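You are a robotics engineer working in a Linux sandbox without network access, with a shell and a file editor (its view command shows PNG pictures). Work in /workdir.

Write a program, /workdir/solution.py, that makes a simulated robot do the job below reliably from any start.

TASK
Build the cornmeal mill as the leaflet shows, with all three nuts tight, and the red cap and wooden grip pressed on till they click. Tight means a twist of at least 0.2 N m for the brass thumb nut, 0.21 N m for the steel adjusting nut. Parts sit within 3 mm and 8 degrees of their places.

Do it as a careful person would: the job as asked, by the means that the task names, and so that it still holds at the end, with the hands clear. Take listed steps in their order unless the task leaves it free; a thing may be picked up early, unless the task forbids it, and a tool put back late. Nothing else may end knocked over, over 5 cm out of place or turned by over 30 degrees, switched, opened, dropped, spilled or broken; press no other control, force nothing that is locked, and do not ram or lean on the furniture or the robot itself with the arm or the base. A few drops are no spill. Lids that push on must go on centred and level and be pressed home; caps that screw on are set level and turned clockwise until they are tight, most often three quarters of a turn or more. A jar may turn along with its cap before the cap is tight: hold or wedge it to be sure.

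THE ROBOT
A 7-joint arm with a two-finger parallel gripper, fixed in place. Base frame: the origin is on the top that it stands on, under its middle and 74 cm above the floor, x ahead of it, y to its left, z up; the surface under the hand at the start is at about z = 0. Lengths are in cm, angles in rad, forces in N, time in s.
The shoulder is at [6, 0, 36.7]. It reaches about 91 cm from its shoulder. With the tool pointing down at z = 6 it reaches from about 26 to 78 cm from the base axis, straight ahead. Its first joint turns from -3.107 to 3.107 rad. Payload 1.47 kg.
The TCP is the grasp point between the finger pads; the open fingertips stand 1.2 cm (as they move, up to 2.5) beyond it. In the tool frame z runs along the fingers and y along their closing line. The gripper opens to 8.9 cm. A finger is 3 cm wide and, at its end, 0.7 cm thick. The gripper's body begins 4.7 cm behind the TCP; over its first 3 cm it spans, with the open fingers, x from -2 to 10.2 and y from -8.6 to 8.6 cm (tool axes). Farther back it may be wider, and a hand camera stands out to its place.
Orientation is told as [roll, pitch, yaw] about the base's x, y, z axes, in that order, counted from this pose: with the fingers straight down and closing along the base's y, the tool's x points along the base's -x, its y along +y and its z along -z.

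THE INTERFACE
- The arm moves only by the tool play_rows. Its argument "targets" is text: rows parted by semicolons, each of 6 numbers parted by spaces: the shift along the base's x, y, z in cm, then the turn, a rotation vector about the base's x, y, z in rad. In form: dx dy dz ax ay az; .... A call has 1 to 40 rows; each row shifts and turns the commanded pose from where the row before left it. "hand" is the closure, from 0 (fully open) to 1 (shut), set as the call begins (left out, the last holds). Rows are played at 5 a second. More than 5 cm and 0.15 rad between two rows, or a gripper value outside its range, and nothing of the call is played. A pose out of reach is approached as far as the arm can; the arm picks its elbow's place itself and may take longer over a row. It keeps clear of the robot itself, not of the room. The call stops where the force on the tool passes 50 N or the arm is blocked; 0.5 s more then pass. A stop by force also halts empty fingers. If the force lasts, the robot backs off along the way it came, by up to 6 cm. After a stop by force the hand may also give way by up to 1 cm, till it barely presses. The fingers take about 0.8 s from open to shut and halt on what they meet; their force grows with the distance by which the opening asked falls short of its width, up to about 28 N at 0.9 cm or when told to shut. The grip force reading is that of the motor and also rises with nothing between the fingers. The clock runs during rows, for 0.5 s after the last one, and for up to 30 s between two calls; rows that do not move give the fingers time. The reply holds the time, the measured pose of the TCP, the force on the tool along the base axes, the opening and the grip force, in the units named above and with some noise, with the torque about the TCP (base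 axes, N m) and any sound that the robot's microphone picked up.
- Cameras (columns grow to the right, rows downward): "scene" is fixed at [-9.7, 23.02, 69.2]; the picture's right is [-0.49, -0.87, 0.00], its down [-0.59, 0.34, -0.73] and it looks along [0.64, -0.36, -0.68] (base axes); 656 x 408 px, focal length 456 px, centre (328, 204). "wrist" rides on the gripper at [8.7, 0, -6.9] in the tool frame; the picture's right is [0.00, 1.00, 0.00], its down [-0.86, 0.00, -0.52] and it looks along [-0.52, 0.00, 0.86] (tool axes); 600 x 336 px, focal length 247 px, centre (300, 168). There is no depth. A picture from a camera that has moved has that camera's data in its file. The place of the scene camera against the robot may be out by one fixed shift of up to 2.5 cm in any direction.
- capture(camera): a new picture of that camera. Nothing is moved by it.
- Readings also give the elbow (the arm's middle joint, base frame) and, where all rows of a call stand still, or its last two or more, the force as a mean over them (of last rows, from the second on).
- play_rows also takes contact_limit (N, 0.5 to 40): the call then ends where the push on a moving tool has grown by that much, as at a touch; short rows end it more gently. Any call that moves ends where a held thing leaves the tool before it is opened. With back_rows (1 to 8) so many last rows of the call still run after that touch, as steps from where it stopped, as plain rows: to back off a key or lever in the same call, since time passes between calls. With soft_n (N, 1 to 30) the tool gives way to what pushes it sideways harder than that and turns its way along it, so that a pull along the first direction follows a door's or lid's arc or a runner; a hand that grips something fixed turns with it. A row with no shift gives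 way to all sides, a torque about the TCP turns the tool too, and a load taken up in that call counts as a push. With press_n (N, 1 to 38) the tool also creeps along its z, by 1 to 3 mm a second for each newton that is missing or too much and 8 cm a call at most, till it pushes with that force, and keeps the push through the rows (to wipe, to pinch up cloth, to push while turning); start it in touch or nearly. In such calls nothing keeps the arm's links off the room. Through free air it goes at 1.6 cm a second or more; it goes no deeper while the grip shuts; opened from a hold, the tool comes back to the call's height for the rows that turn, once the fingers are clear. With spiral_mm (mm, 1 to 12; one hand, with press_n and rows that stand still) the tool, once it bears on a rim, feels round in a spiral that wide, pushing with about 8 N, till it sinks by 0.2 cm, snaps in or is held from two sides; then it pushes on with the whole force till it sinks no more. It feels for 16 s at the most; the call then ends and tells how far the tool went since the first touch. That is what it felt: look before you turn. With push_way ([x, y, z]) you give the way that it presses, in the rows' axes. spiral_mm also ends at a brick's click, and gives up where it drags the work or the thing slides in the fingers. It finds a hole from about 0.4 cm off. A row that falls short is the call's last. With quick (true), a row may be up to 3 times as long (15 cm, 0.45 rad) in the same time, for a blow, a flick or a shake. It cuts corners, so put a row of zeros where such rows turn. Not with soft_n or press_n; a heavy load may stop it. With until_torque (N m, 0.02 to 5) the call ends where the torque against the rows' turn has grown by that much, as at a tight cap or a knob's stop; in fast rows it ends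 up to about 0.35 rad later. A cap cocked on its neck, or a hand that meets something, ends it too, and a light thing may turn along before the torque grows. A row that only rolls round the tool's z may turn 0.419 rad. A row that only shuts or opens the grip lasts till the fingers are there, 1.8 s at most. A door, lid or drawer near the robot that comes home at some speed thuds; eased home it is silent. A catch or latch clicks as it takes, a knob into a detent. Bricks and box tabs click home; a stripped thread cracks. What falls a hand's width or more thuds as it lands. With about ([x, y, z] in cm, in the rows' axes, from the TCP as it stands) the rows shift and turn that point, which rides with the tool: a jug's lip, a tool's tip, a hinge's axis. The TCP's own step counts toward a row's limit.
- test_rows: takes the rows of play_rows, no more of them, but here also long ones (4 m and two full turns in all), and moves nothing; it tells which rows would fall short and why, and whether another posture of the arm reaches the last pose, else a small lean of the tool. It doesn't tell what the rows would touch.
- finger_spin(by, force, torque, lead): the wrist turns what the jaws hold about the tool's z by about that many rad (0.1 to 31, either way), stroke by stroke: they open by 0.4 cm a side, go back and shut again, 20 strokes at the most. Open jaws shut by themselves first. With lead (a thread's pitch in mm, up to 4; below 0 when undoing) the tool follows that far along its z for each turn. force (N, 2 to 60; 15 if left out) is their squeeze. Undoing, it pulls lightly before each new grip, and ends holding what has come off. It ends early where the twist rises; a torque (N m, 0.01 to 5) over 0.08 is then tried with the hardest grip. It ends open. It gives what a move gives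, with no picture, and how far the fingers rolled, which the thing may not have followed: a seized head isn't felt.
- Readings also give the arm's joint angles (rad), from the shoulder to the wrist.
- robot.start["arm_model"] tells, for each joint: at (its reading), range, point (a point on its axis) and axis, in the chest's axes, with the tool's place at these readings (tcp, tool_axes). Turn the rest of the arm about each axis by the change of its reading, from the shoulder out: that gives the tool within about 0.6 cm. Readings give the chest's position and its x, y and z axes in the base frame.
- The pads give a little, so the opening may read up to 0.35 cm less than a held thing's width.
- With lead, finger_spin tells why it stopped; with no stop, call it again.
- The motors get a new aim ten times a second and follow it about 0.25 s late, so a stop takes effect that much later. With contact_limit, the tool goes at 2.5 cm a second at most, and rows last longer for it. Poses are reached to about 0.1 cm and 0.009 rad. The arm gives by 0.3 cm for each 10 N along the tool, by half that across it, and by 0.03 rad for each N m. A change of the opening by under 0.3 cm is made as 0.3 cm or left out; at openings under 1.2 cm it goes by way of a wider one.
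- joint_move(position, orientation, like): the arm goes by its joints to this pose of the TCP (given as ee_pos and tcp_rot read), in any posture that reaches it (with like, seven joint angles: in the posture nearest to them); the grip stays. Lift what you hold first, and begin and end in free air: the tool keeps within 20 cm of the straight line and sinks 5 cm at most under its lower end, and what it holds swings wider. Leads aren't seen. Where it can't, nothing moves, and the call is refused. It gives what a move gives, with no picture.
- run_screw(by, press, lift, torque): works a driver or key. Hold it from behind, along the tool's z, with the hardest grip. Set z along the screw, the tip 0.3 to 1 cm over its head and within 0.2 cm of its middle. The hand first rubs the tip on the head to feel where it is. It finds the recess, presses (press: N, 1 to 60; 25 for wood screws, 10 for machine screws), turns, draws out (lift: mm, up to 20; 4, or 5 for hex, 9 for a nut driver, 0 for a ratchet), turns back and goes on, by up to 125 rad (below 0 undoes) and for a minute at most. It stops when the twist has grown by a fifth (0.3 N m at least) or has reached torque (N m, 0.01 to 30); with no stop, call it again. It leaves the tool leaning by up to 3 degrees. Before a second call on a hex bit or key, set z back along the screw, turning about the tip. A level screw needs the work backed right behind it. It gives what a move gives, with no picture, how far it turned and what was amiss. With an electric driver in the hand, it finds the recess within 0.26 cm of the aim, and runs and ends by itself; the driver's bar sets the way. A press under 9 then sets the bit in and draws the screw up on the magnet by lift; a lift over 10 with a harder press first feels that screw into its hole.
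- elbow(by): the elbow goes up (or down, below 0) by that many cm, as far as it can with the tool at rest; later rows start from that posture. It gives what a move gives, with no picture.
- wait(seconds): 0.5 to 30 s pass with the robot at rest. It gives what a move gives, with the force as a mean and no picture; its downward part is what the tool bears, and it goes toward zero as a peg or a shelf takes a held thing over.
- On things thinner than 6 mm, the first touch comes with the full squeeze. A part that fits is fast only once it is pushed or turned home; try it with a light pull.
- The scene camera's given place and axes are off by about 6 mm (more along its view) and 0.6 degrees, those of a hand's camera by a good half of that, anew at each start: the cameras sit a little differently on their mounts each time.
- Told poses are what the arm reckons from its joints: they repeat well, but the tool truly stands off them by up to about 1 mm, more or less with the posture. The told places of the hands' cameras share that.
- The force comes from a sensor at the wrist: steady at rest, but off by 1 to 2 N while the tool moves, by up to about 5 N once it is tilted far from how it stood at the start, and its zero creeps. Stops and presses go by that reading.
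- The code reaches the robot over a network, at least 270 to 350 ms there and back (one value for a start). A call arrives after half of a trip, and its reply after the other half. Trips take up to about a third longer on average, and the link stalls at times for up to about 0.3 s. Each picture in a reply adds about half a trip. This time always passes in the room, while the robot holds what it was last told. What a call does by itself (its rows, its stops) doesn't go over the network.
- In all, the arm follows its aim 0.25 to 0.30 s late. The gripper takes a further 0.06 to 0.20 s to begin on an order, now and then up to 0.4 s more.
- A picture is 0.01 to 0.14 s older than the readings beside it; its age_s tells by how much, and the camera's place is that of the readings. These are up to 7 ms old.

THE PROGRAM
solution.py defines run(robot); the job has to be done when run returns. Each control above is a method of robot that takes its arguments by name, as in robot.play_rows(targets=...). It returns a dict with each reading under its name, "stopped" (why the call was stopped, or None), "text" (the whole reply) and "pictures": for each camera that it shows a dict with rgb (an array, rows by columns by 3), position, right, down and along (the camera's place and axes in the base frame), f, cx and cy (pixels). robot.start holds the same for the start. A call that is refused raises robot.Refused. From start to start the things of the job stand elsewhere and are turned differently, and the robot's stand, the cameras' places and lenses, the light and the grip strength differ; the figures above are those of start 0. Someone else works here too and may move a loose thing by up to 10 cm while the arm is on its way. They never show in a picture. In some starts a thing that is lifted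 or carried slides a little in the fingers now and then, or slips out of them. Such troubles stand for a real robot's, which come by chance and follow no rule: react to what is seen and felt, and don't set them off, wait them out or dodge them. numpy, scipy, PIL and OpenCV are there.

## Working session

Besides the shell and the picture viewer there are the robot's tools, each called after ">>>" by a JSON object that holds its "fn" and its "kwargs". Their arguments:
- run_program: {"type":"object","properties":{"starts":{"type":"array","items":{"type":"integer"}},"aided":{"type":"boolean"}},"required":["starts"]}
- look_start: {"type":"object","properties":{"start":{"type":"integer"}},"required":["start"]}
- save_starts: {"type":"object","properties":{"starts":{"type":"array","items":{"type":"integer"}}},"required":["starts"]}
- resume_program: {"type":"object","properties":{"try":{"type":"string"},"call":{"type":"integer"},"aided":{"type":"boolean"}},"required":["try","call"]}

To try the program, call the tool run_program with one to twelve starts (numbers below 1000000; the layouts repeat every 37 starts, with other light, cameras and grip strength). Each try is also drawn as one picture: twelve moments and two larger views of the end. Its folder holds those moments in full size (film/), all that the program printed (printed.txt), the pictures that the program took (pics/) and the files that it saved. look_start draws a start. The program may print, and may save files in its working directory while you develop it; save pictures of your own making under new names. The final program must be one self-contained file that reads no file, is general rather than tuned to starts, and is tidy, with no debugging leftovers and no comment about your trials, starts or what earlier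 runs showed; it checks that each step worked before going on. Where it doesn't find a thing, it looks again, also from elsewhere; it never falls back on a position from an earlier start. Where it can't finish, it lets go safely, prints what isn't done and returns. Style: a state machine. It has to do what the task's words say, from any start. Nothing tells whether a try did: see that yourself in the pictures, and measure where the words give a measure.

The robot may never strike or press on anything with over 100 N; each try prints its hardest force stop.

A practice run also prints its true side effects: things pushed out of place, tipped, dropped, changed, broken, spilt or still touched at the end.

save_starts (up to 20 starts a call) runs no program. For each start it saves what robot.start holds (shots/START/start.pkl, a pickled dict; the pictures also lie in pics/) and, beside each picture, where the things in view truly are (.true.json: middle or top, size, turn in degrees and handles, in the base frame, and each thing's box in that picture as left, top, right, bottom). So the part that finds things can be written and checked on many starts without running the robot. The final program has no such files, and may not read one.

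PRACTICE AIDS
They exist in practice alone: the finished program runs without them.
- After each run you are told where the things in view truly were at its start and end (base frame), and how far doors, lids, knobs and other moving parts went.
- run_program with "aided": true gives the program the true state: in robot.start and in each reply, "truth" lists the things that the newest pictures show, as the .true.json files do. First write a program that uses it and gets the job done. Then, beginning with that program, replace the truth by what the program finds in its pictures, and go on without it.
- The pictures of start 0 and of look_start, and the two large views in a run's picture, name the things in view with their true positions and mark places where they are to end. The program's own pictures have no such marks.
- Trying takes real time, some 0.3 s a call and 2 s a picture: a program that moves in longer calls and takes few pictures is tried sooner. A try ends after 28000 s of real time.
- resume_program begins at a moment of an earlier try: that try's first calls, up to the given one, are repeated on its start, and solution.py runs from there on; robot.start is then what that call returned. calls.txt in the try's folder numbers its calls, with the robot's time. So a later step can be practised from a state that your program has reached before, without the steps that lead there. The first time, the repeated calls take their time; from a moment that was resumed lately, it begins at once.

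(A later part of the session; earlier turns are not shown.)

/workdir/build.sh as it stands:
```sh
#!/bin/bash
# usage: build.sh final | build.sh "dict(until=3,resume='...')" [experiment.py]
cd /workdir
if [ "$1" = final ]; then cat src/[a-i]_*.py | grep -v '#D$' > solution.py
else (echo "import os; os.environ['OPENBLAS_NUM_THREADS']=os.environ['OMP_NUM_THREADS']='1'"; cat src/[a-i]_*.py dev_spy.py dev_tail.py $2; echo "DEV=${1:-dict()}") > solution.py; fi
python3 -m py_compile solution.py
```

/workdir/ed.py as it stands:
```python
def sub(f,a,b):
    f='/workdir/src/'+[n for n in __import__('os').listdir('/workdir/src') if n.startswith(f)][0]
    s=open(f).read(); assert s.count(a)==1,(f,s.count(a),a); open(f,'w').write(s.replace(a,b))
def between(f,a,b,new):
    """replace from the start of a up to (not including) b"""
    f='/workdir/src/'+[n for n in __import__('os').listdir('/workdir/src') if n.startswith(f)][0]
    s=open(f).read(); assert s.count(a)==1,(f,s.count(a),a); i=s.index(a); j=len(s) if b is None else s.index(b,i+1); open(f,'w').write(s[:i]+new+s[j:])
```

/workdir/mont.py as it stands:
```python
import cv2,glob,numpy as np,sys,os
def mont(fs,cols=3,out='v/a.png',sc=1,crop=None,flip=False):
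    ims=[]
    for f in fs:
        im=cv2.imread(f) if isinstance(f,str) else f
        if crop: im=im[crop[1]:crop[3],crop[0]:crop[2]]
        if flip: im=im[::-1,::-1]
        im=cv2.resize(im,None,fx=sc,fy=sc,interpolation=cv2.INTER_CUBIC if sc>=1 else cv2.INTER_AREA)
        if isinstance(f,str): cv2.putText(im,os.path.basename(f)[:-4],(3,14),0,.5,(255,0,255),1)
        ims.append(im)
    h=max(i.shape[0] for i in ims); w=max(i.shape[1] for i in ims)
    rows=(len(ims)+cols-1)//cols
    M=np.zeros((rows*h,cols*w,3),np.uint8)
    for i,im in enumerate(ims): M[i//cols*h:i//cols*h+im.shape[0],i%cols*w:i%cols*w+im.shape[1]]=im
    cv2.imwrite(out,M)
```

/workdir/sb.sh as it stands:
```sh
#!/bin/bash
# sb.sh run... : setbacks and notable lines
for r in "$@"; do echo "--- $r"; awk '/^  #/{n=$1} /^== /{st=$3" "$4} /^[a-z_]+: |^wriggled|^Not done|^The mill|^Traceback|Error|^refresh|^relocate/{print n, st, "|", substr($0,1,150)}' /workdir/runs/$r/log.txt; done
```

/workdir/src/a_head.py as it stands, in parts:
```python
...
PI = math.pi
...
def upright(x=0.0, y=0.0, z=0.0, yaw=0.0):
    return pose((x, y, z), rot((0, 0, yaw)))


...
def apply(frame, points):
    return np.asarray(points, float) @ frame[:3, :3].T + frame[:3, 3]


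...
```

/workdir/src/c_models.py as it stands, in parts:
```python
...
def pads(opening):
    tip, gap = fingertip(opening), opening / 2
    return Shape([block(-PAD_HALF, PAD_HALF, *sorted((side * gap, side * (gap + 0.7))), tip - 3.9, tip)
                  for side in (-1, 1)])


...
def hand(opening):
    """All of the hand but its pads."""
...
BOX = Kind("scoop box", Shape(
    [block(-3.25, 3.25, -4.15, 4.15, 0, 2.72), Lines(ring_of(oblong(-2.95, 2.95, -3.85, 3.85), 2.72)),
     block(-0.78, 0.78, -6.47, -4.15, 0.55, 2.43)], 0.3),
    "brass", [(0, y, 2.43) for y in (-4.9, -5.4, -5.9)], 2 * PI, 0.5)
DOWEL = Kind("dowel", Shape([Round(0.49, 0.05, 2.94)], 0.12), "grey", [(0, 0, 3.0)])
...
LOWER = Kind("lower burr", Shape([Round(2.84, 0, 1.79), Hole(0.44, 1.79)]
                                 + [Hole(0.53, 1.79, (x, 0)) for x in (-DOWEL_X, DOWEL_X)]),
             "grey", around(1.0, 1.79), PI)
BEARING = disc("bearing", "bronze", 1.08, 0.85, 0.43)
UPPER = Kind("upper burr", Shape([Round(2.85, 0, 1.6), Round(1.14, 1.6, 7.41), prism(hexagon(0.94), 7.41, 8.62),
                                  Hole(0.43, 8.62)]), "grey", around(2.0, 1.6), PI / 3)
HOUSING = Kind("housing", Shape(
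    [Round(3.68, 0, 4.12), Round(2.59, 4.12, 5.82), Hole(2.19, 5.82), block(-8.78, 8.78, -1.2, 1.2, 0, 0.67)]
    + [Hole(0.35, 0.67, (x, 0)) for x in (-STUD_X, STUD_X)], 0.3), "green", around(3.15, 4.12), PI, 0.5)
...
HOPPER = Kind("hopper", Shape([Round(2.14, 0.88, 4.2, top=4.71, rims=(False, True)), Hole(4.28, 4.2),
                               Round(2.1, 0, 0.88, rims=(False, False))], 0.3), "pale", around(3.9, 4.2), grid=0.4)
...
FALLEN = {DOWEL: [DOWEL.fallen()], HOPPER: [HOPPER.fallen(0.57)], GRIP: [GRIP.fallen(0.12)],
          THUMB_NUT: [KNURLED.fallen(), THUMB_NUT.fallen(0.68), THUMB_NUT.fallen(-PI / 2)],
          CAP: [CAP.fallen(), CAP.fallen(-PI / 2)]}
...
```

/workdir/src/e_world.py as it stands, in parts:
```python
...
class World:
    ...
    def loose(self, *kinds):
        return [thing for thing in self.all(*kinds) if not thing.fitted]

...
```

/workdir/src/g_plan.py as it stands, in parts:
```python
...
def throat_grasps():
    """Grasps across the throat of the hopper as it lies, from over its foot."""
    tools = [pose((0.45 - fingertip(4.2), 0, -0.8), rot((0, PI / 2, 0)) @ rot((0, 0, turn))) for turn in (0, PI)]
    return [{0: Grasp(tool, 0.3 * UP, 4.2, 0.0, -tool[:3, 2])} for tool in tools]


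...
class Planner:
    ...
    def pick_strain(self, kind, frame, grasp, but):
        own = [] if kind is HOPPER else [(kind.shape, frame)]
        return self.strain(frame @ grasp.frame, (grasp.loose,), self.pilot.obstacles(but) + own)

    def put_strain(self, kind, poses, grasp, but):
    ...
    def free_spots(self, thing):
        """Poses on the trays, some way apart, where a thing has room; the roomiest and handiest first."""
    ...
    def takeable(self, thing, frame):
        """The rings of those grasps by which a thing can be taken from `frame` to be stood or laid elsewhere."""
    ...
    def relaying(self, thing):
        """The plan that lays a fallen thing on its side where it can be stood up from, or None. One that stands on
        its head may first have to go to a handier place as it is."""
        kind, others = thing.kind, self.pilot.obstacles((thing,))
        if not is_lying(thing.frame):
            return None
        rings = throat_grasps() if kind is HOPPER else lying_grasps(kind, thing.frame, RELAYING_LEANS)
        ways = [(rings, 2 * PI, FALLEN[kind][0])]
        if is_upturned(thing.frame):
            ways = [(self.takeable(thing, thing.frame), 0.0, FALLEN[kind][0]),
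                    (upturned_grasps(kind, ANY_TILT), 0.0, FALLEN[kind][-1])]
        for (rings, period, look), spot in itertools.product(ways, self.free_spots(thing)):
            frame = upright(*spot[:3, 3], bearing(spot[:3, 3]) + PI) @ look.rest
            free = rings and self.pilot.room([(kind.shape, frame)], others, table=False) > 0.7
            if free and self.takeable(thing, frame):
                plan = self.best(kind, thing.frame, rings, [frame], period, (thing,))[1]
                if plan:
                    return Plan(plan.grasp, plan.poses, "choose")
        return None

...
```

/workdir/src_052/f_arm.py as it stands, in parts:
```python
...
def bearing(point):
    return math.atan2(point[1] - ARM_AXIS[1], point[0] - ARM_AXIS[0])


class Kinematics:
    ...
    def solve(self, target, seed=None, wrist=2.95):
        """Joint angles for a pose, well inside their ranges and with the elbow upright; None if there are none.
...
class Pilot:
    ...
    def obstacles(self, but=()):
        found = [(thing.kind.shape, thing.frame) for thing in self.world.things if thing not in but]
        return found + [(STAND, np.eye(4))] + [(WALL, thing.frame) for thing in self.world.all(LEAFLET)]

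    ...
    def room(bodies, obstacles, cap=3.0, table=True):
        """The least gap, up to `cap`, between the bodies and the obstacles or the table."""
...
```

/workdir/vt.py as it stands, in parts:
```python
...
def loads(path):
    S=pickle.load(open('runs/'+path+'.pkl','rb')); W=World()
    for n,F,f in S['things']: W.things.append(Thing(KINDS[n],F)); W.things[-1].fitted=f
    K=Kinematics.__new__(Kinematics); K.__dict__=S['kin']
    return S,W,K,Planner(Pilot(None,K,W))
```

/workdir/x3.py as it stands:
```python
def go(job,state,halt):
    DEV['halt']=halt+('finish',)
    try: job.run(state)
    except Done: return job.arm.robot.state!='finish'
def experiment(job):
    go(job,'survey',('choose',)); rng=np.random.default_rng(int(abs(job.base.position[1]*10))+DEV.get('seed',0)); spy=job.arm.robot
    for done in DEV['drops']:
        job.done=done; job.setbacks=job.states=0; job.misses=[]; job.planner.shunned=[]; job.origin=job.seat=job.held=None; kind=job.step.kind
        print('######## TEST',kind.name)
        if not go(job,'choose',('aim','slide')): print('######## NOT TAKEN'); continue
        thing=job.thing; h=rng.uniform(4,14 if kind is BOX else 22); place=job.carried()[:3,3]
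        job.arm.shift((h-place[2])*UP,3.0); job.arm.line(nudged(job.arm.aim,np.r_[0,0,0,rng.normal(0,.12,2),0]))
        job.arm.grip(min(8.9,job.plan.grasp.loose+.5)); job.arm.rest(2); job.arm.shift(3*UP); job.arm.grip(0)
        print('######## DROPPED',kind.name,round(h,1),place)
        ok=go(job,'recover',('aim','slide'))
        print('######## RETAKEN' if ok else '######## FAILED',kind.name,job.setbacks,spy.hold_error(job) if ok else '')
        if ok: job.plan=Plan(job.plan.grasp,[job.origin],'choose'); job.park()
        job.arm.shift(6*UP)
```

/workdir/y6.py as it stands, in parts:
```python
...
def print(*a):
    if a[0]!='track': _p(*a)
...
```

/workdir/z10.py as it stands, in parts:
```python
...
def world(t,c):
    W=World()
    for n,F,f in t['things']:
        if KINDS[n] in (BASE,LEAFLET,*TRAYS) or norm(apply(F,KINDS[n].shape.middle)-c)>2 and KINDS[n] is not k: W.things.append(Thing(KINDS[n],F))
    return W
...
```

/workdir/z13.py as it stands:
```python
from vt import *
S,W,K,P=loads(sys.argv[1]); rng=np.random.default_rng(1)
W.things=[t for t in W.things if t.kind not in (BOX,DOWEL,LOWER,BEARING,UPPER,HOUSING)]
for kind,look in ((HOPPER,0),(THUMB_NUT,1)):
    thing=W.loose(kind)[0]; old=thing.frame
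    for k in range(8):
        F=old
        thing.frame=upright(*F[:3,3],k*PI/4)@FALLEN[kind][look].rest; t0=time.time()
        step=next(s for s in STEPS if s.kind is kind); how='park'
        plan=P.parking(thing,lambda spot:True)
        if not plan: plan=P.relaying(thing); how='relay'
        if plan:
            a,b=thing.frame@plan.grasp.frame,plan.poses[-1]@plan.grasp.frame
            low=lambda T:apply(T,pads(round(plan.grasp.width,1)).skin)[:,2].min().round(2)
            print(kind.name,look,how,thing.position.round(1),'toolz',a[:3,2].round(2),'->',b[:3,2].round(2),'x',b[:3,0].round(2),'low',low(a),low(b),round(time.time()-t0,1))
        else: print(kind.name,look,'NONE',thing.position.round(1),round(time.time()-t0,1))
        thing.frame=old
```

```bash
cd /workdir && cat t8.py | head -30; cat > z15.py <<'EOF'
from vt import *
S,W,K,P=loads(sys.argv[1])
W.things=[t for t in W.things if t.kind not in (BOX,DOWEL,LOWER,BEARING,UPPER,HOUSING)]
kind=HOPPER; thing=W.loose(kind)[0]; F=thing.frame
for k in (0,7):
    thing.frame=upright(*F[:3,3],k*PI/4)@FALLEN[kind][0].rest
    for r in throat_grasps():
        g=r[0]; T=thing.frame@g.frame; obs=P.pilot.obstacles((thing,))
        print(k,P.pick_strain(kind,thing.frame,g,(thing,)),T[:3,2],K.solve(T),P.pilot.room([(hand(g.loose),T)],obs),P.pilot.room([(pads(g.loose),T)],obs,table=False),apply(T,pads(4.2).skin)[:,2].min())
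    sp=P.free_spots(thing); print(len(sp))
    for spot in sp[:6]:
        frame = upright(*spot[:3, 3], bearing(spot[:3, 3]) + PI) @ FALLEN[kind][0].rest
        print(spot[:3,3],P.pilot.room([(kind.shape, frame)], P.pilot.obstacles((thing,)), table=False),len(P.takeable(thing,frame)),[P.put_strain(kind,[frame],r[0],(thing,)) for r in throat_grasps()])
EOF
export OMP_NUM_THREADS=1 OPENBLAS_NUM_THREADS=1; f=$(ls -tr runs/056_start0/st_*.pkl | head -1); python3 z15.py $(echo $f | sed 's#runs/##; s#.pkl##')
```

```text
from vt import *
def why(P,tool,opening,obst):
    q=P.kinematics.solve(tool)
    if q is None: return 'ik'
    if P.kinematics.solve(shifted(tool,6*UP),q) is None: return 'ik6'
    names={id(t.kind.shape):t.kind.name[:5] for t in P.world.things}; names[id(STAND)]='stand'; names[id(WALL)]='wall'
    r=[(P.pilot.arm_room(q,obst)-.5,'arm')]
    for sh,F in obst:
        r.append((gap(hand(opening),tool,sh,F),'h:'+names[id(sh)])); r.append((gap(pads(opening),shifted(tool,UP),sh,F),'p:'+names[id(sh)]))
        if F[2,3]<3 and sh is not BASE.shape: r.append((gap(pads(opening),tool,sh,F),'P:'+names[id(sh)]))
    m=min(r); return '%s%.2f(%.1f)'%(m[1],m[0],q[6])
if __name__=='__main__':
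    W,D=loadw('010_start18'); K=Kinematics(D['start']); P=Planner(Pilot(None,K,W)); base=W.first(BASE).frame
    rack=W.first(RACK); W.things+=[Thing(DOWEL,rack.frame@upright(x,0,.3)) for x in (-2.5,2.5)]
    th=W.first(DOWEL); print('dowel pick',[why(P,th.frame@g.frame,g.loose,P.pilot.obstacles()) for g in list(GRASPS[DOWEL][0].values())[::3]])
    print('dowel put',[why(P,base@STEPS[1].seat@g.frame,1.0,P.pilot.obstacles()) for g in list(GRASPS[DOWEL][0].values())])
    th=W.first(LOWER); print('lower',[why(P,th.frame@g.frame,g.loose,P.pilot.obstacles()) for g in list(GRASPS[LOWER][0].values())])
    for k in (LOWER,BEARING,HOUSING):
        st=[s for s in STEPS if s.kind is k][0]
        print(k.name,[[why(P,base@st.seat@upright(z=z)@r[0].frame,r[0].loose,P.pilot.obstacles()) for z in (0,.7)] for r in GRASPS[k]])
    W.things=[t for t in W.things if t.kind not in (THUMB_NUT,LOWER,BOX,BEARING)]
    th=W.first(SPACER); print(apply(inv(W.first(GREY_TRAY).frame),th.position))
    for r in GRASPS[SPACER][::2]: print('spacer',[why(P,th.frame@g.frame,g.loose,P.pilot.obstacles()) for g in list(r.values())])
0 inf [ 0.54   0.    -0.842] [-0.605  1.202  0.246  1.263  0.333  0.208  2.259] -0.268427836864344 2.5344124083947 0.5350921083732554
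0 0.10221949752122064 [ 0.54   0.    -0.842] [-0.644  1.21   0.291  1.27   0.206  0.198 -0.798] 1.8052111157193766 2.5344124083947017 0.5350921083732554
25
[42.339 10.105  0.4  ] 3.0 2 [inf, inf]
[46.604 11.452  0.4  ] 2.037332807840772 2 [inf, inf]
[39.556 12.977  0.4  ] 2.2503724307925053 2 [inf, inf]
[40.858  5.885  0.4  ] 1.8435521972968738 2 [0.9496675396798135, inf]
[45.123  7.232  0.4  ] 0.9782094228174172 2 [inf, inf]
[36.772 15.85   0.4  ] 1.4207532790019677 2 [0.888825056244861, inf]
7 inf [ 0.382 -0.382 -0.842] [-0.217  1.197 -0.231  1.27  -0.346  0.195 -2.28 ] 0.04786305212370401 3.0 0.5350921083732554
7 0.1173552033001534 [ 0.382 -0.382 -0.842] [-0.171  1.206 -0.283  1.279 -0.194  0.183  0.76 ] 1.4996425464091754 3.0 0.5350921083732554
27
[43.775 11.494  0.4  ] 2.914606345315693 2 [inf, inf]
[48.039 12.841  0.4  ] 1.773088940064137 2 [inf, inf]
[40.902  8.711  0.4  ] 2.201040337524569 2 [0.0, inf]
[39.555 12.975  0.4  ] 2.2487904791413866 2 [inf, inf]
[46.558  8.621  0.4  ] 0.9858348993705484 2 [inf, inf]
[36.771 15.848  0.4  ] 1.4189167643424545 2 [0.8860228980920668, inf]
```

```bash
cd /workdir && cat > e1.py <<'EOF'
exec(open('ed.py').read())
sub('g','''        for (rings, period, look), spot in itertools.product(ways, self.free_spots(thing)):
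            frame = upright(*spot[:3, 3], bearing(spot[:3, 3]) + PI) @ look.rest
''','''        headings = (PI / 2, -PI / 2, 0.0) if kind is HOPPER else (PI,)
        for (rings, period, look), spot, heading in itertools.product(ways, self.free_spots(thing), headings):
            frame = upright(*spot[:3, 3], bearing(spot[:3, 3]) + heading) @ look.rest
''')
EOF
python3 e1.py; export OMP_NUM_THREADS=1 OPENBLAS_NUM_THREADS=1; f=$(ls -tr runs/056_start0/st_*.pkl | head -1); python3 z13.py $(echo $f | sed 's#runs/##; s#.pkl##') | grep hopper; ./build.sh "dict(save=('insert','screw','press','aim','recover','seek'))"
```

```text
hopper 0 relay [ 76.3 -30.8   2.2] toolz [ 0.54  0.   -0.84] -> [-0.14  0.52 -0.84] x [-0.23  0.81  0.54] low 0.54 0.54 1.0
hopper 0 park [ 76.9 -32.1   2.2] toolz [ 0.02 -0.73 -0.68] -> [ 0.16 -0.59 -0.79] x [0.97 0.26 0.  ] low 4.06 2.69 0.7
hopper 0 park [ 78.1 -32.6   2.2] toolz [ 0.31 -0.38 -0.87] -> [ 0.    0.61 -0.79] x [ 1. -0.  0.] low 5.3 2.69 0.6
hopper 0 park [ 79.4 -32.1   2.2] toolz [ 0.48 -0.05 -0.87] -> [-0.59  0.16 -0.79] x [0.26 0.97 0.  ] low 5.3 2.69 0.6
hopper 0 park [ 79.9 -30.8   2.2] toolz [ 0.38 -0.31 -0.87] -> [ 0.31 -0.53 -0.79] x [0.87 0.5  0.  ] low 5.3 2.69 0.5
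hopper 0 park [ 79.4 -29.6   2.2] toolz [ 0.48  0.05 -0.87] -> [ 0.16 -0.59 -0.79] x [0.97 0.26 0.  ] low 5.3 2.69 0.6
hopper 0 park [ 78.1 -29.    2.2] toolz [ 0.53  0.5  -0.68] -> [-0.61  0.   -0.79] x [-0. -1.  0.] low 4.06 2.69 0.7
hopper 0 relay [ 76.9 -29.6   2.2] toolz [ 0.38 -0.38 -0.84] -> [-0.16  0.52 -0.84] x [-0.25  0.81  0.54] low 0.54 0.54 0.9
```

>>> {"fn": "run_program", "kwargs": {"starts": [22,20], "aided": true}}

```text
start 22: the program ran to its end; ended at 1792 s after 997 calls; force stops 0; side effects: none; picture: runs/058_start22/film.png
truly, at the start (base frame, cm): cornmeal mill base middle [51.5, 32.4, 10.3], turned 92.0 degrees; meal scoop box middle [30.8, 26.6, 1.8], turned 0.0 degrees; steel dowel middle [16.0, 45.5, 2.2], turned 0.0 degrees; steel dowel middle [21.0, 45.5, 2.2], turned 0.0 degrees; lower grinding burr middle [16.5, 37.5, 1.3], turned 0.0 degrees; bronze bearing middle [24.0, 37.5, 0.9], turned 0.0 degrees; upper grinding burr middle [31.2, 43.0, 4.7], turned 0.0 degrees; green burr housing middle [74.5, 44.0, 3.3], turned 0.0 degrees; cream hopper middle [82.2, 33.5, 2.5], turned 0.0 degrees; green crank middle [79.0, 24.9, 2.2], turned -4.0 degrees; black spacer middle [21.6, 11.8, 0.5], turned -13.0 degrees; brass thumb nut middle [16.0, 30.0, 1.3], turned 0.0 degrees; brass thumb nut middle [23.0, 30.0, 1.3], turned 0.0 degrees; steel adjusting nut middle [23.0, 23.0, 1.1], turned 0.0 degrees; red spindle cap middle [68.0, 26.5, 1.3], turned 0.0 degrees; wooden crank grip middle [69.0, 34.0, 2.8], turned 0.0 degrees
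truly, at the end (base frame, cm): cornmeal mill base middle [51.5, 32.4, 10.3], turned 92.0 degrees; meal scoop box middle [53.2, 32.4, 2.6], turned 93.0 degrees; upper grinding burr middle [49.7, 32.4, 12.4], turned -25.0 degrees; green burr housing middle [49.8, 32.5, 9.1], turned 92.0 degrees; cream hopper middle [49.7, 32.6, 13.1], turned 49.0 degrees; green crank middle [49.6, 35.9, 17.4], turned 92.0 degrees; black spacer middle [49.7, 32.3, 17.2], turned -32.0 degrees; brass thumb nut middle [49.5, 39.9, 7.8], turned 109.0 degrees; brass thumb nut middle [50.0, 24.9, 7.8], turned -147.0 degrees; steel adjusting nut middle [49.8, 32.4, 18.4], turned -74.0 degrees; red spindle cap middle [49.8, 32.4, 20.4], turned 46.0 degrees; wooden crank grip middle [49.4, 39.9, 19.2], turned 17.0 degrees; mill leaflet middle [50.0, 59.7, 13.3], turned 0.0 degrees; pale yellow enamel tray middle [76.0, 34.0, 0.6], turned 0.0 degrees; speckled enamel tray middle [24.0, 34.0, 0.8], turned 0.0 degrees

start 20: the program ran to its end; ended at 1820 s after 999 calls; force stops 0; side effects: none; picture: runs/058_start20/film.png
truly, at the start (base frame, cm): cornmeal mill base middle [51.7, -18.5, 10.3], turned -51.0 degrees; meal scoop box middle [33.5, -10.0, 1.8], turned -45.0 degrees; steel dowel middle [40.0, 10.3, 2.2], turned -45.0 degrees; lower grinding burr middle [31.1, 7.8, 1.3], turned -45.0 degrees; bronze bearing middle [36.4, 2.5, 0.9], turned -45.0 degrees; upper grinding burr middle [45.4, 1.3, 4.7], turned -45.0 degrees; green burr housing middle [76.7, -28.6, 3.3], turned -45.0 degrees; cream hopper middle [74.7, -41.5, 2.5], turned -45.0 degrees; green crank middle [47.4, -57.1, 1.8], turned -104.0 degrees; black spacer middle [23.8, -8.3,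 0.9], turned 126.0 degrees; brass thumb nut middle [25.5, 2.8, 1.3], turned -45.0 degrees; brass thumb nut middle [30.4, -2.1, 1.3], turned -45.0 degrees; steel adjusting nut middle [18.4, -17.1, 0.7], turned 146.0 degrees; red spindle cap middle [59.8, -36.4, 1.3], turned -45.0 degrees; wooden crank grip middle [65.8, -31.8, 2.8], turned -45.0 degrees
truly, at the end (base frame, cm): cornmeal mill base middle [51.7, -18.5, 10.3], turned -51.0 degrees; meal scoop box middle [50.5, -19.5, 2.6], turned -50.0 degrees; upper grinding burr middle [53.1, -17.3, 12.4], turned -109.0 degrees; green burr housing middle [53.2, -17.3, 9.1], turned -50.0 degrees; cream hopper middle [53.2, -17.3, 13.1], turned -95.0 degrees; green crank middle [55.3, -20.1, 17.4], turned -51.0 degrees; black spacer middle [53.1, -17.3, 17.2], turned 94.0 degrees; brass thumb nut middle [57.8, -23.1, 7.8], turned 25.0 degrees; brass thumb nut middle [48.3, -11.5, 7.8], turned 144.0 degrees; steel adjusting nut middle [53.1, -17.3, 18.4], turned -80.0 degrees; red spindle cap middle [53.1, -17.3, 20.4], turned -66.0 degrees; wooden crank grip middle [57.8, -23.1, 19.2], turned -34.0 degrees; mill leaflet middle [70.5, -0.2, 13.3], turned -45.0 degrees; pale yellow enamel tray middle [70.7, -36.8, 0.6], turned -45.0 degrees; speckled enamel tray middle [33.9, 0.0, 0.8], turned -45.0 degrees
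```

```bash
cd /workdir; ./sb.sh 058_start22 058_start20; cat runs/058_start22/printed.txt | tail -5; cat ev.py; python3 ev.py 058_start22 058_start20
```

```text
--- 058_start22
#167 dowel  | press: the dowel is not home
#345 upper burr | wriggled 9.634553940369148 9.198124617000577
#694 hopper  | wriggled 11.167662911477255 11.096936291694693
#899 adjusting nut | line_up: the crank was not in line
#997   | The mill is built.
--- 058_start20
#272 bearing  | wriggled 9.45653343497274 9.297414011910906
#306 upper burr | wriggled 12.901854362218726 12.383087138266578
#891 adjusting nut | line_up: the crank was not in line
#999   | The mill is built.
exec(open('vt.py').read())
WANT={'meal scoop box':(0,-2.3),'green burr housing':(0,0),'cream hopper':(0,0),'black spacer':(0,0),'steel adjusting nut':(0,0),'red spindle cap':(0,0),'wooden crank grip':(7.5,0),'green crank':(0,0),'upper grinding burr':(0,0),'lower grinding burr':(0,0),'bronze bearing':(0,0)}
for run in sys.argv[1:]:
    D=pickle.load(open(f'runs/{run}/survey.pkl','rb')); now=D['now']; now=list(now.values()) if isinstance(now,dict) else now
    B=[tframe(t) for t in now if 'mill base' in t['name']][0]; out=[]
    for t in now:
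        if t['name'] in WANT:
            F=inv(B)@tframe(t); d=F[:2,3]-WANT[t['name']]
            out.append(f"{t['name'].split()[-1][:5]} {d[0]:.2f},{d[1]:.2f}")
    print(run,' | '.join(out))
058_start22 box -0.08,0.00 | burr 0.06,0.05 | beari 0.06,0.05 | burr 0.06,0.05 | housi 0.16,-0.05 | hoppe 0.26,0.04 | crank 0.16,0.03 | space -0.04,0.05 | nut 0.06,-0.05 | cap 0.06,-0.05 | grip 0.07,0.09
058_start20 box 0.00,0.14 | burr 0.03,0.03 | beari -0.05,0.09 | burr -0.05,0.09 | housi 0.01,0.17 | hoppe 0.01,0.17 | crank 0.11,0.04 | space -0.05,0.09 | nut -0.05,0.09 | cap -0.05,0.09 | grip -0.09,0.10
```

```bash
cd /workdir && export OMP_NUM_THREADS=1; ls runs | sed 's/_start/ /' | awk '{a[$1]=a[$1]" "$2} END{for(k in a) print k a[k]}' | sort | tail -22; for r in $(ls -d runs/04[5-9]_* runs/05[0-5]_*); do if [ -f $r/survey.pkl ] && grep -q 'mill is built' $r/log.txt 2>/dev/null; then echo ${r#runs/}; fi; done | xargs python3 ev.py | awk '{print $1, $0}' | sed -E 's/^(\S+) \S+ (box [^|]*)\|.*(housi[^|]*\| hoppe[^|]*\| crank[^|]*).*(grip.*)/\1 \2 \3 \4/'
```

```text
037 0
038 0 5 6 7
039 18
040 18
041 5
042 5
043 5
044 5
045 0 16 2 4 8 9
046 11 12 13 14 15 18
047 11 13
048 11 15
049 14 19 9
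050 17 38 42 43 44 45
051 38
052 37 38 39 41 46 48 49 50
053 20 21 22 23 24 25 26 27 28 29
054 20 22 25 29
055 20
056 0 1 2 4 5 6
057 0 1 2 4
058 20 22
045_start0 box 0.07,0.06  housi 0.04,0.05 | hoppe -0.02,-0.03 | crank 0.16,0.09  grip -0.05,-0.01
045_start16 box -0.04,-0.07  housi 0.07,-0.08 | hoppe -0.03,-0.10 | crank 0.19,-0.06  grip 0.02,-0.05
045_start2 box 0.15,-0.16  housi 0.03,-0.02 | hoppe 0.13,-0.04 | crank 0.08,-0.08  grip -0.04,-0.04
045_start4 box 0.07,-0.01  housi 0.02,-0.00 | hoppe 0.11,0.04 | crank 0.16,0.09  grip 0.06,0.15
045_start8 box 0.12,-0.02  housi -0.01,0.06 | hoppe 0.09,0.05 | crank 0.19,-0.06  grip 0.01,-0.13
046_start11 box 0.05,-0.17  housi -0.00,-0.10 | hoppe 0.07,-0.22 | crank 0.14,-0.01  grip -0.03,0.10
046_start12 box -0.04,-0.02  housi 0.02,-0.03 | hoppe 0.10,0.03 | crank 0.14,-0.00  grip -0.02,-0.05
046_start13 box -0.06,-0.18  housi -0.08,-0.14 | hoppe 0.01,-0.18 | crank 0.15,-0.02  grip 0.03,-0.20
046_start15 box 0.09,0.23  housi -0.00,-0.09 | hoppe -0.05,0.04 | crank 0.18,0.06  grip 0.01,-0.07
046_start18 box -0.07,-0.07  housi -0.12,-0.03 | hoppe -0.12,-0.03 | crank 0.19,-0.03  grip 0.09,0.04
050_start17 box -0.01,0.13  housi 0.10,-0.01 | hoppe 0.10,-0.01 | crank 0.15,0.09  grip -0.02,0.16
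050_start42 box 0.00,0.10  housi 0.00,0.05 | hoppe -0.10,0.15 | crank 0.10,0.05  grip 0.00,-0.05
050_start43 box 0.11,0.00  housi 0.10,0.02 | hoppe 0.24,0.01 | crank 0.17,0.00  grip 0.09,-0.26
050_start44 box 0.18,0.05  housi 0.13,0.16 | hoppe 0.19,0.08 | crank 0.26,-0.01  grip 0.06,-0.13
050_start45 box 0.14,0.18  housi 0.10,0.15 | hoppe 0.19,0.04 | crank 0.21,0.08  grip 0.03,0.07
052_start37 box 0.16,0.00  housi 0.04,0.05 | hoppe 0.02,0.19 | crank 0.17,0.15  grip 0.03,-0.06
052_start38 box 0.04,0.10  housi 0.06,-0.05 | hoppe 0.06,0.05 | crank 0.16,-0.07  grip 0.06,-0.11
052_start39 box -0.03,-0.03  housi 0.13,-0.04 | hoppe 0.13,-0.04 | crank 0.20,0.05  grip 0.06,-0.06
052_start41 box -0.10,0.14  housi -0.11,0.05 | hoppe -0.06,0.18 | crank 0.07,0.05  grip -0.04,0.11
052_start46 box 0.14,0.00  housi 0.17,-0.11 | hoppe 0.17,-0.11 | crank 0.20,-0.03  grip 0.04,-0.08
052_start48 box 0.05,-0.17  housi -0.00,-0.10 | hoppe -0.00,-0.10 | crank 0.12,0.01  grip 0.02,-0.12
052_start49 box 0.07,0.04  housi -0.04,0.05 | hoppe -0.04,0.05 | crank 0.06,-0.00  grip -0.02,-0.05
052_start50 box 0.03,0.00  housi -0.03,-0.05 | hoppe -0.12,-0.00 | crank 0.10,0.06  grip -0.06,0.07
```

```bash
cd /workdir && python3 - <<'EOF'
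s=open('x3.py').read()
s=s.replace("h=rng.uniform(4,14 if kind is BOX else 22)","h=rng.uniform(3.5,12); rest=[t for t in job.world.loose(kind) if t is not thing]")
s=s.replace("        ok=go(job,'recover',('aim','slide'))\n","        for t in rest: t.fitted=True\n        ok=go(job,'recover',('aim','slide'))\n        for t in rest: t.fitted=False\n")
s=s.replace("        if ok: job.plan","        if not ok: break\n        if ok: job.plan")
open('x3.py','w').write(s)
EOF
./build.sh "dict(drops=(8,8,8,8,9,9),save=('seek',),seed=5)" x3.py
```

```text
(no output)
```

>>> {"fn": "run_program", "kwargs": {"starts": [0,1,5,6], "aided": true}}

```text
start 0: the program ran to its end; ended at 790 s after 403 calls; force stops 0; side effects: none; picture: runs/059_start0/film.png
truly, at the start (base frame, cm): cornmeal mill base middle [55.3, -7.3, 10.3], turned -55.0 degrees; meal scoop box middle [36.2, 0.3, 1.8], turned -46.0 degrees; steel dowel middle [39.4, 24.1, 2.2], turned -46.0 degrees; steel dowel middle [42.9, 20.5, 2.2], turned -46.0 degrees; lower grinding burr middle [34.0, 18.2, 1.3], turned -46.0 degrees; bronze bearing middle [39.3, 12.8, 0.9], turned -46.0 degrees; upper grinding burr middle [48.2, 11.5, 4.7], turned -46.0 degrees; green burr housing middle [80.3, -18.0, 3.3], turned -45.0 degrees; cream hopper middle [78.3, -30.9, 2.5], turned -45.0 degrees; green crank middle [65.8, -34.1, 2.2], turned 146.0 degrees; black spacer middle [23.3, 8.4, 0.9], turned -46.0 degrees; brass thumb nut middle [28.3, 13.3, 1.3], turned -46.0 degrees; brass thumb nut middle [33.2, 8.3, 1.3], turned -46.0 degrees; steel adjusting nut middle [26.3, 2.4, 1.1], turned 155.0 degrees; red spindle cap middle [63.3, -25.8, 1.3], turned -45.0 degrees; wooden crank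 grip middle [69.3, -21.2, 2.8], turned -45.0 degrees
truly, at the end (base frame, cm): cornmeal mill base middle [55.3, -7.3, 10.3], turned -55.0 degrees; meal scoop box middle [36.2, 0.3, 1.8], turned -46.0 degrees; steel dowel middle [39.4, 24.1, 2.2], turned -46.0 degrees; steel dowel middle [42.9, 20.5, 2.2], turned -46.0 degrees; lower grinding burr middle [34.0, 18.2, 1.3], turned -46.0 degrees; bronze bearing middle [39.3, 12.8, 0.9], turned -46.0 degrees; upper grinding burr middle [48.2, 11.5, 4.7], turned -46.0 degrees; cream hopper middle [78.3, -30.9, 2.5], turned -45.0 degrees; green crank middle [65.8, -34.1, 2.2], turned 146.0 degrees; black spacer middle [23.3, 8.4, 0.9], turned -46.0 degrees; brass thumb nut middle [28.6, 13.6, 1.3], turned -46.0 degrees; brass thumb nut middle [31.1, 6.8, 1.7], turned -81.0 degrees; steel adjusting nut middle [26.3, 2.4, 1.1], turned 155.0 degrees; red spindle cap middle [63.3, -25.8, 1.3], turned -45.0 degrees; wooden crank grip middle [69.3, -21.2, 2.8], turned -45.0 degrees; speckled enamel tray middle [36.7, 10.4, 0.8], turned -46.0 degrees

start 1: the program ran to its end; ended at 1254 s after 695 calls; force stops 0; side effects: none; picture: runs/059_start1/film.png
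truly, at the start (base frame, cm): cornmeal mill base middle [43.0, 29.7, 10.3], turned 2.0 degrees; meal scoop box middle [25.8, 26.6, 1.8], turned 0.0 degrees; steel dowel middle [11.0, 45.5, 2.2], turned 0.0 degrees; steel dowel middle [16.0, 45.5, 2.2], turned 0.0 degrees; lower grinding burr middle [11.5, 37.5, 1.3], turned 0.0 degrees; bronze bearing middle [19.0, 37.5, 0.9], turned 0.0 degrees; upper grinding burr middle [26.2, 43.0, 4.7], turned 0.0 degrees; green burr housing middle [69.5, 44.0, 3.3], turned 0.0 degrees; cream hopper middle [77.2, 33.5, 2.5], turned 0.0 degrees; green crank middle [74.0, 22.8, 2.2], turned 0.0 degrees; black spacer middle [20.7, 6.1, 0.5], turned -34.0 degrees; brass thumb nut middle [11.0, 30.0, 1.3], turned 0.0 degrees; brass thumb nut middle [18.0, 30.0, 1.3], turned 0.0 degrees; steel adjusting nut middle [18.0, 23.0, 1.1], turned 0.0 degrees; red spindle cap middle [63.0, 26.5, 1.3], turned 0.0 degrees; wooden crank grip middle [64.0, 34.0, 2.8], turned 0.0 degrees
truly, at the end (base frame, cm): cornmeal mill base middle [43.0, 29.7, 10.3], turned 2.0 degrees; lower grinding burr middle [11.5, 37.5, 1.3], turned 0.0 degrees; upper grinding burr middle [26.2, 43.0, 4.7], turned 0.0 degrees; green burr housing middle [69.5, 44.0, 3.3], turned 0.0 degrees; cream hopper middle [74.9, 31.8, 2.5], turned 10.0 degrees; green crank middle [74.0, 22.8, 2.2], turned 0.0 degrees; black spacer middle [20.7, 6.1, 0.5], turned -34.0 degrees; brass thumb nut middle [17.2, 29.7, 1.3], turned 6.0 degrees; steel adjusting nut middle [18.0, 23.0, 1.1], turned 0.0 degrees; red spindle cap middle [63.0, 26.5, 1.3], turned 0.0 degrees; wooden crank grip middle [64.0, 34.0, 2.8], turned 0.0 degrees; pale yellow enamel tray middle [71.0, 34.0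, 0.6], turned 0.0 degrees

start 5: the program ran to its end; ended at 1122 s after 549 calls; force stops 0; side effects: none; picture: runs/059_start5/film.png
truly, at the start (base frame, cm): cornmeal mill base middle [48.4, 34.5, 10.3], turned 0.0 degrees; meal scoop box middle [30.8, 26.6, 1.8], turned 0.0 degrees; steel dowel middle [21.0, 45.5, 2.2], turned 0.0 degrees; lower grinding burr middle [16.5, 37.5, 1.3], turned 0.0 degrees; bronze bearing middle [24.0, 37.5, 0.9], turned 0.0 degrees; upper grinding burr middle [31.2, 43.0, 4.7], turned 0.0 degrees; green burr housing middle [76.4, 42.7, 3.3], turned -6.0 degrees; cream hopper middle [83.1, 31.5, 2.5], turned -6.0 degrees; green crank middle [79.1, 21.5, 2.2], turned -180.0 degrees; black spacer middle [21.0, 23.6, 0.9], turned -12.0 degrees; brass thumb nut middle [16.0, 30.0, 1.3], turned 0.0 degrees; brass thumb nut middle [23.0, 30.0, 1.3], turned 0.0 degrees; steel adjusting nut middle [25.9, 13.5, 0.7], turned 33.0 degrees; red spindle cap middle [68.3, 25.9, 1.3], turned -6.0 degrees; wooden crank grip middle [70.0, 33.3, 2.8], turned -6.0 degrees
truly, at the end (base frame, cm): cornmeal mill base middle [48.4, 34.5, 10.3], turned 0.0 degrees; meal scoop box middle [31.0, 26.6, 1.8], turned 0.0 degrees; steel dowel middle [16.2, 45.5, 2.2], turned 0.0 degrees; steel dowel middle [21.2, 45.5, 2.2], turned 0.0 degrees; lower grinding burr middle [16.7, 37.5, 1.3], turned 0.0 degrees; bronze bearing middle [24.2, 37.5, 0.9], turned 0.0 degrees; upper grinding burr middle [31.4, 43.0, 4.7], turned 0.0 degrees; green burr housing middle [76.4, 42.7, 3.3], turned -6.0 degrees; cream hopper middle [83.1, 31.5, 2.5], turned -6.0 degrees; green crank middle [79.1, 21.5, 2.2], turned -180.0 degrees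; black spacer middle [21.2, 23.6, 0.9], turned -12.0 degrees; brass thumb nut middle [13.4, 33.1, 1.3], turned 46.0 degrees; brass thumb nut middle [31.7, 35.8, 1.3], turned -129.0 degrees; steel adjusting nut middle [25.9, 13.5, 0.7], turned 33.0 degrees; red spindle cap middle [68.3, 25.9, 1.3], turned -6.0 degrees; wooden crank grip middle [70.0, 33.3, 2.8], turned -6.0 degrees

start 6: the program ran to its end; ended at 1397 s after 683 calls; force stops 0; side effects: mill base is still touched; picture: runs/059_start6/film.png
truly, at the start (base frame, cm): cornmeal mill base middle [54.7, -6.6, 10.3], turned -44.0 degrees; meal scoop box middle [36.1, 0.2, 1.8], turned -47.0 degrees; steel dowel middle [40.0, 23.9, 2.2], turned -47.0 degrees; steel dowel middle [43.4, 20.2, 2.2], turned -47.0 degrees; lower grinding burr middle [34.5, 18.1, 1.3], turned -47.0 degrees; bronze bearing middle [39.5, 12.6, 0.9], turned -47.0 degrees; upper grinding burr middle [48.4, 11.0, 4.7], turned -47.0 degrees; green burr housing middle [80.3, -18.0, 3.3], turned -45.0 degrees; cream hopper middle [78.3, -30.9, 2.5], turned -45.0 degrees; green crank middle [68.5, -36.2, 2.2], turned -45.0 degrees; black spacer middle [22.1, -4.7, 0.5], turned 135.0 degrees; brass thumb nut middle [28.6, 13.4, 1.3], turned -47.0 degrees; brass thumb nut middle [33.3, 8.2, 1.3], turned -47.0 degrees; steel adjusting nut middle [28.2, 3.5, 1.1], turned -47.0 degrees; red spindle cap middle [63.3, -25.8, 1.3], turned -45.0 degrees; wooden crank grip middle [69.3, -21.2, 2.8], turned -45.0 degrees
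truly, at the end (base frame, cm): cornmeal mill base middle [54.7, -6.6, 10.3], turned -44.0 degrees; meal scoop box middle [37.4, 3.0, 1.8], turned -47.0 degrees; steel dowel middle [40.0, 23.9, 2.2], turned -47.0 degrees; lower grinding burr middle [34.5, 18.1, 1.3], turned -47.0 degrees; bronze bearing middle [39.5, 12.6, 0.9], turned -47.0 degrees; upper grinding burr middle [48.4, 11.0, 4.7], turned -47.0 degrees; green burr housing middle [80.3, -18.0, 3.3], turned -45.0 degrees; cream hopper middle [85.8, -27.2, 3.3], turned -85.0 degrees; green crank middle [68.5, -36.2, 2.2], turned -45.0 degrees; black spacer middle [22.1, -4.7, 0.5], turned 135.0 degrees; brass thumb nut middle [29.0, 13.7, 1.3], turned -53.0 degrees; brass thumb nut middle [34.3, 8.3, 1.3], turned -31.0 degrees; steel adjusting nut middle [28.2, 3.5, 1.1], turned -47.0 degrees; red spindle cap middle [63.3, -25.8, 1.3], turned -45.0 degrees; wooden crank grip middle [69.3, -21.2, 2.8], turned -45.0 degrees; mill leaflet middle [74.1, 10.4, 13.3], turned -45.0 degrees
```

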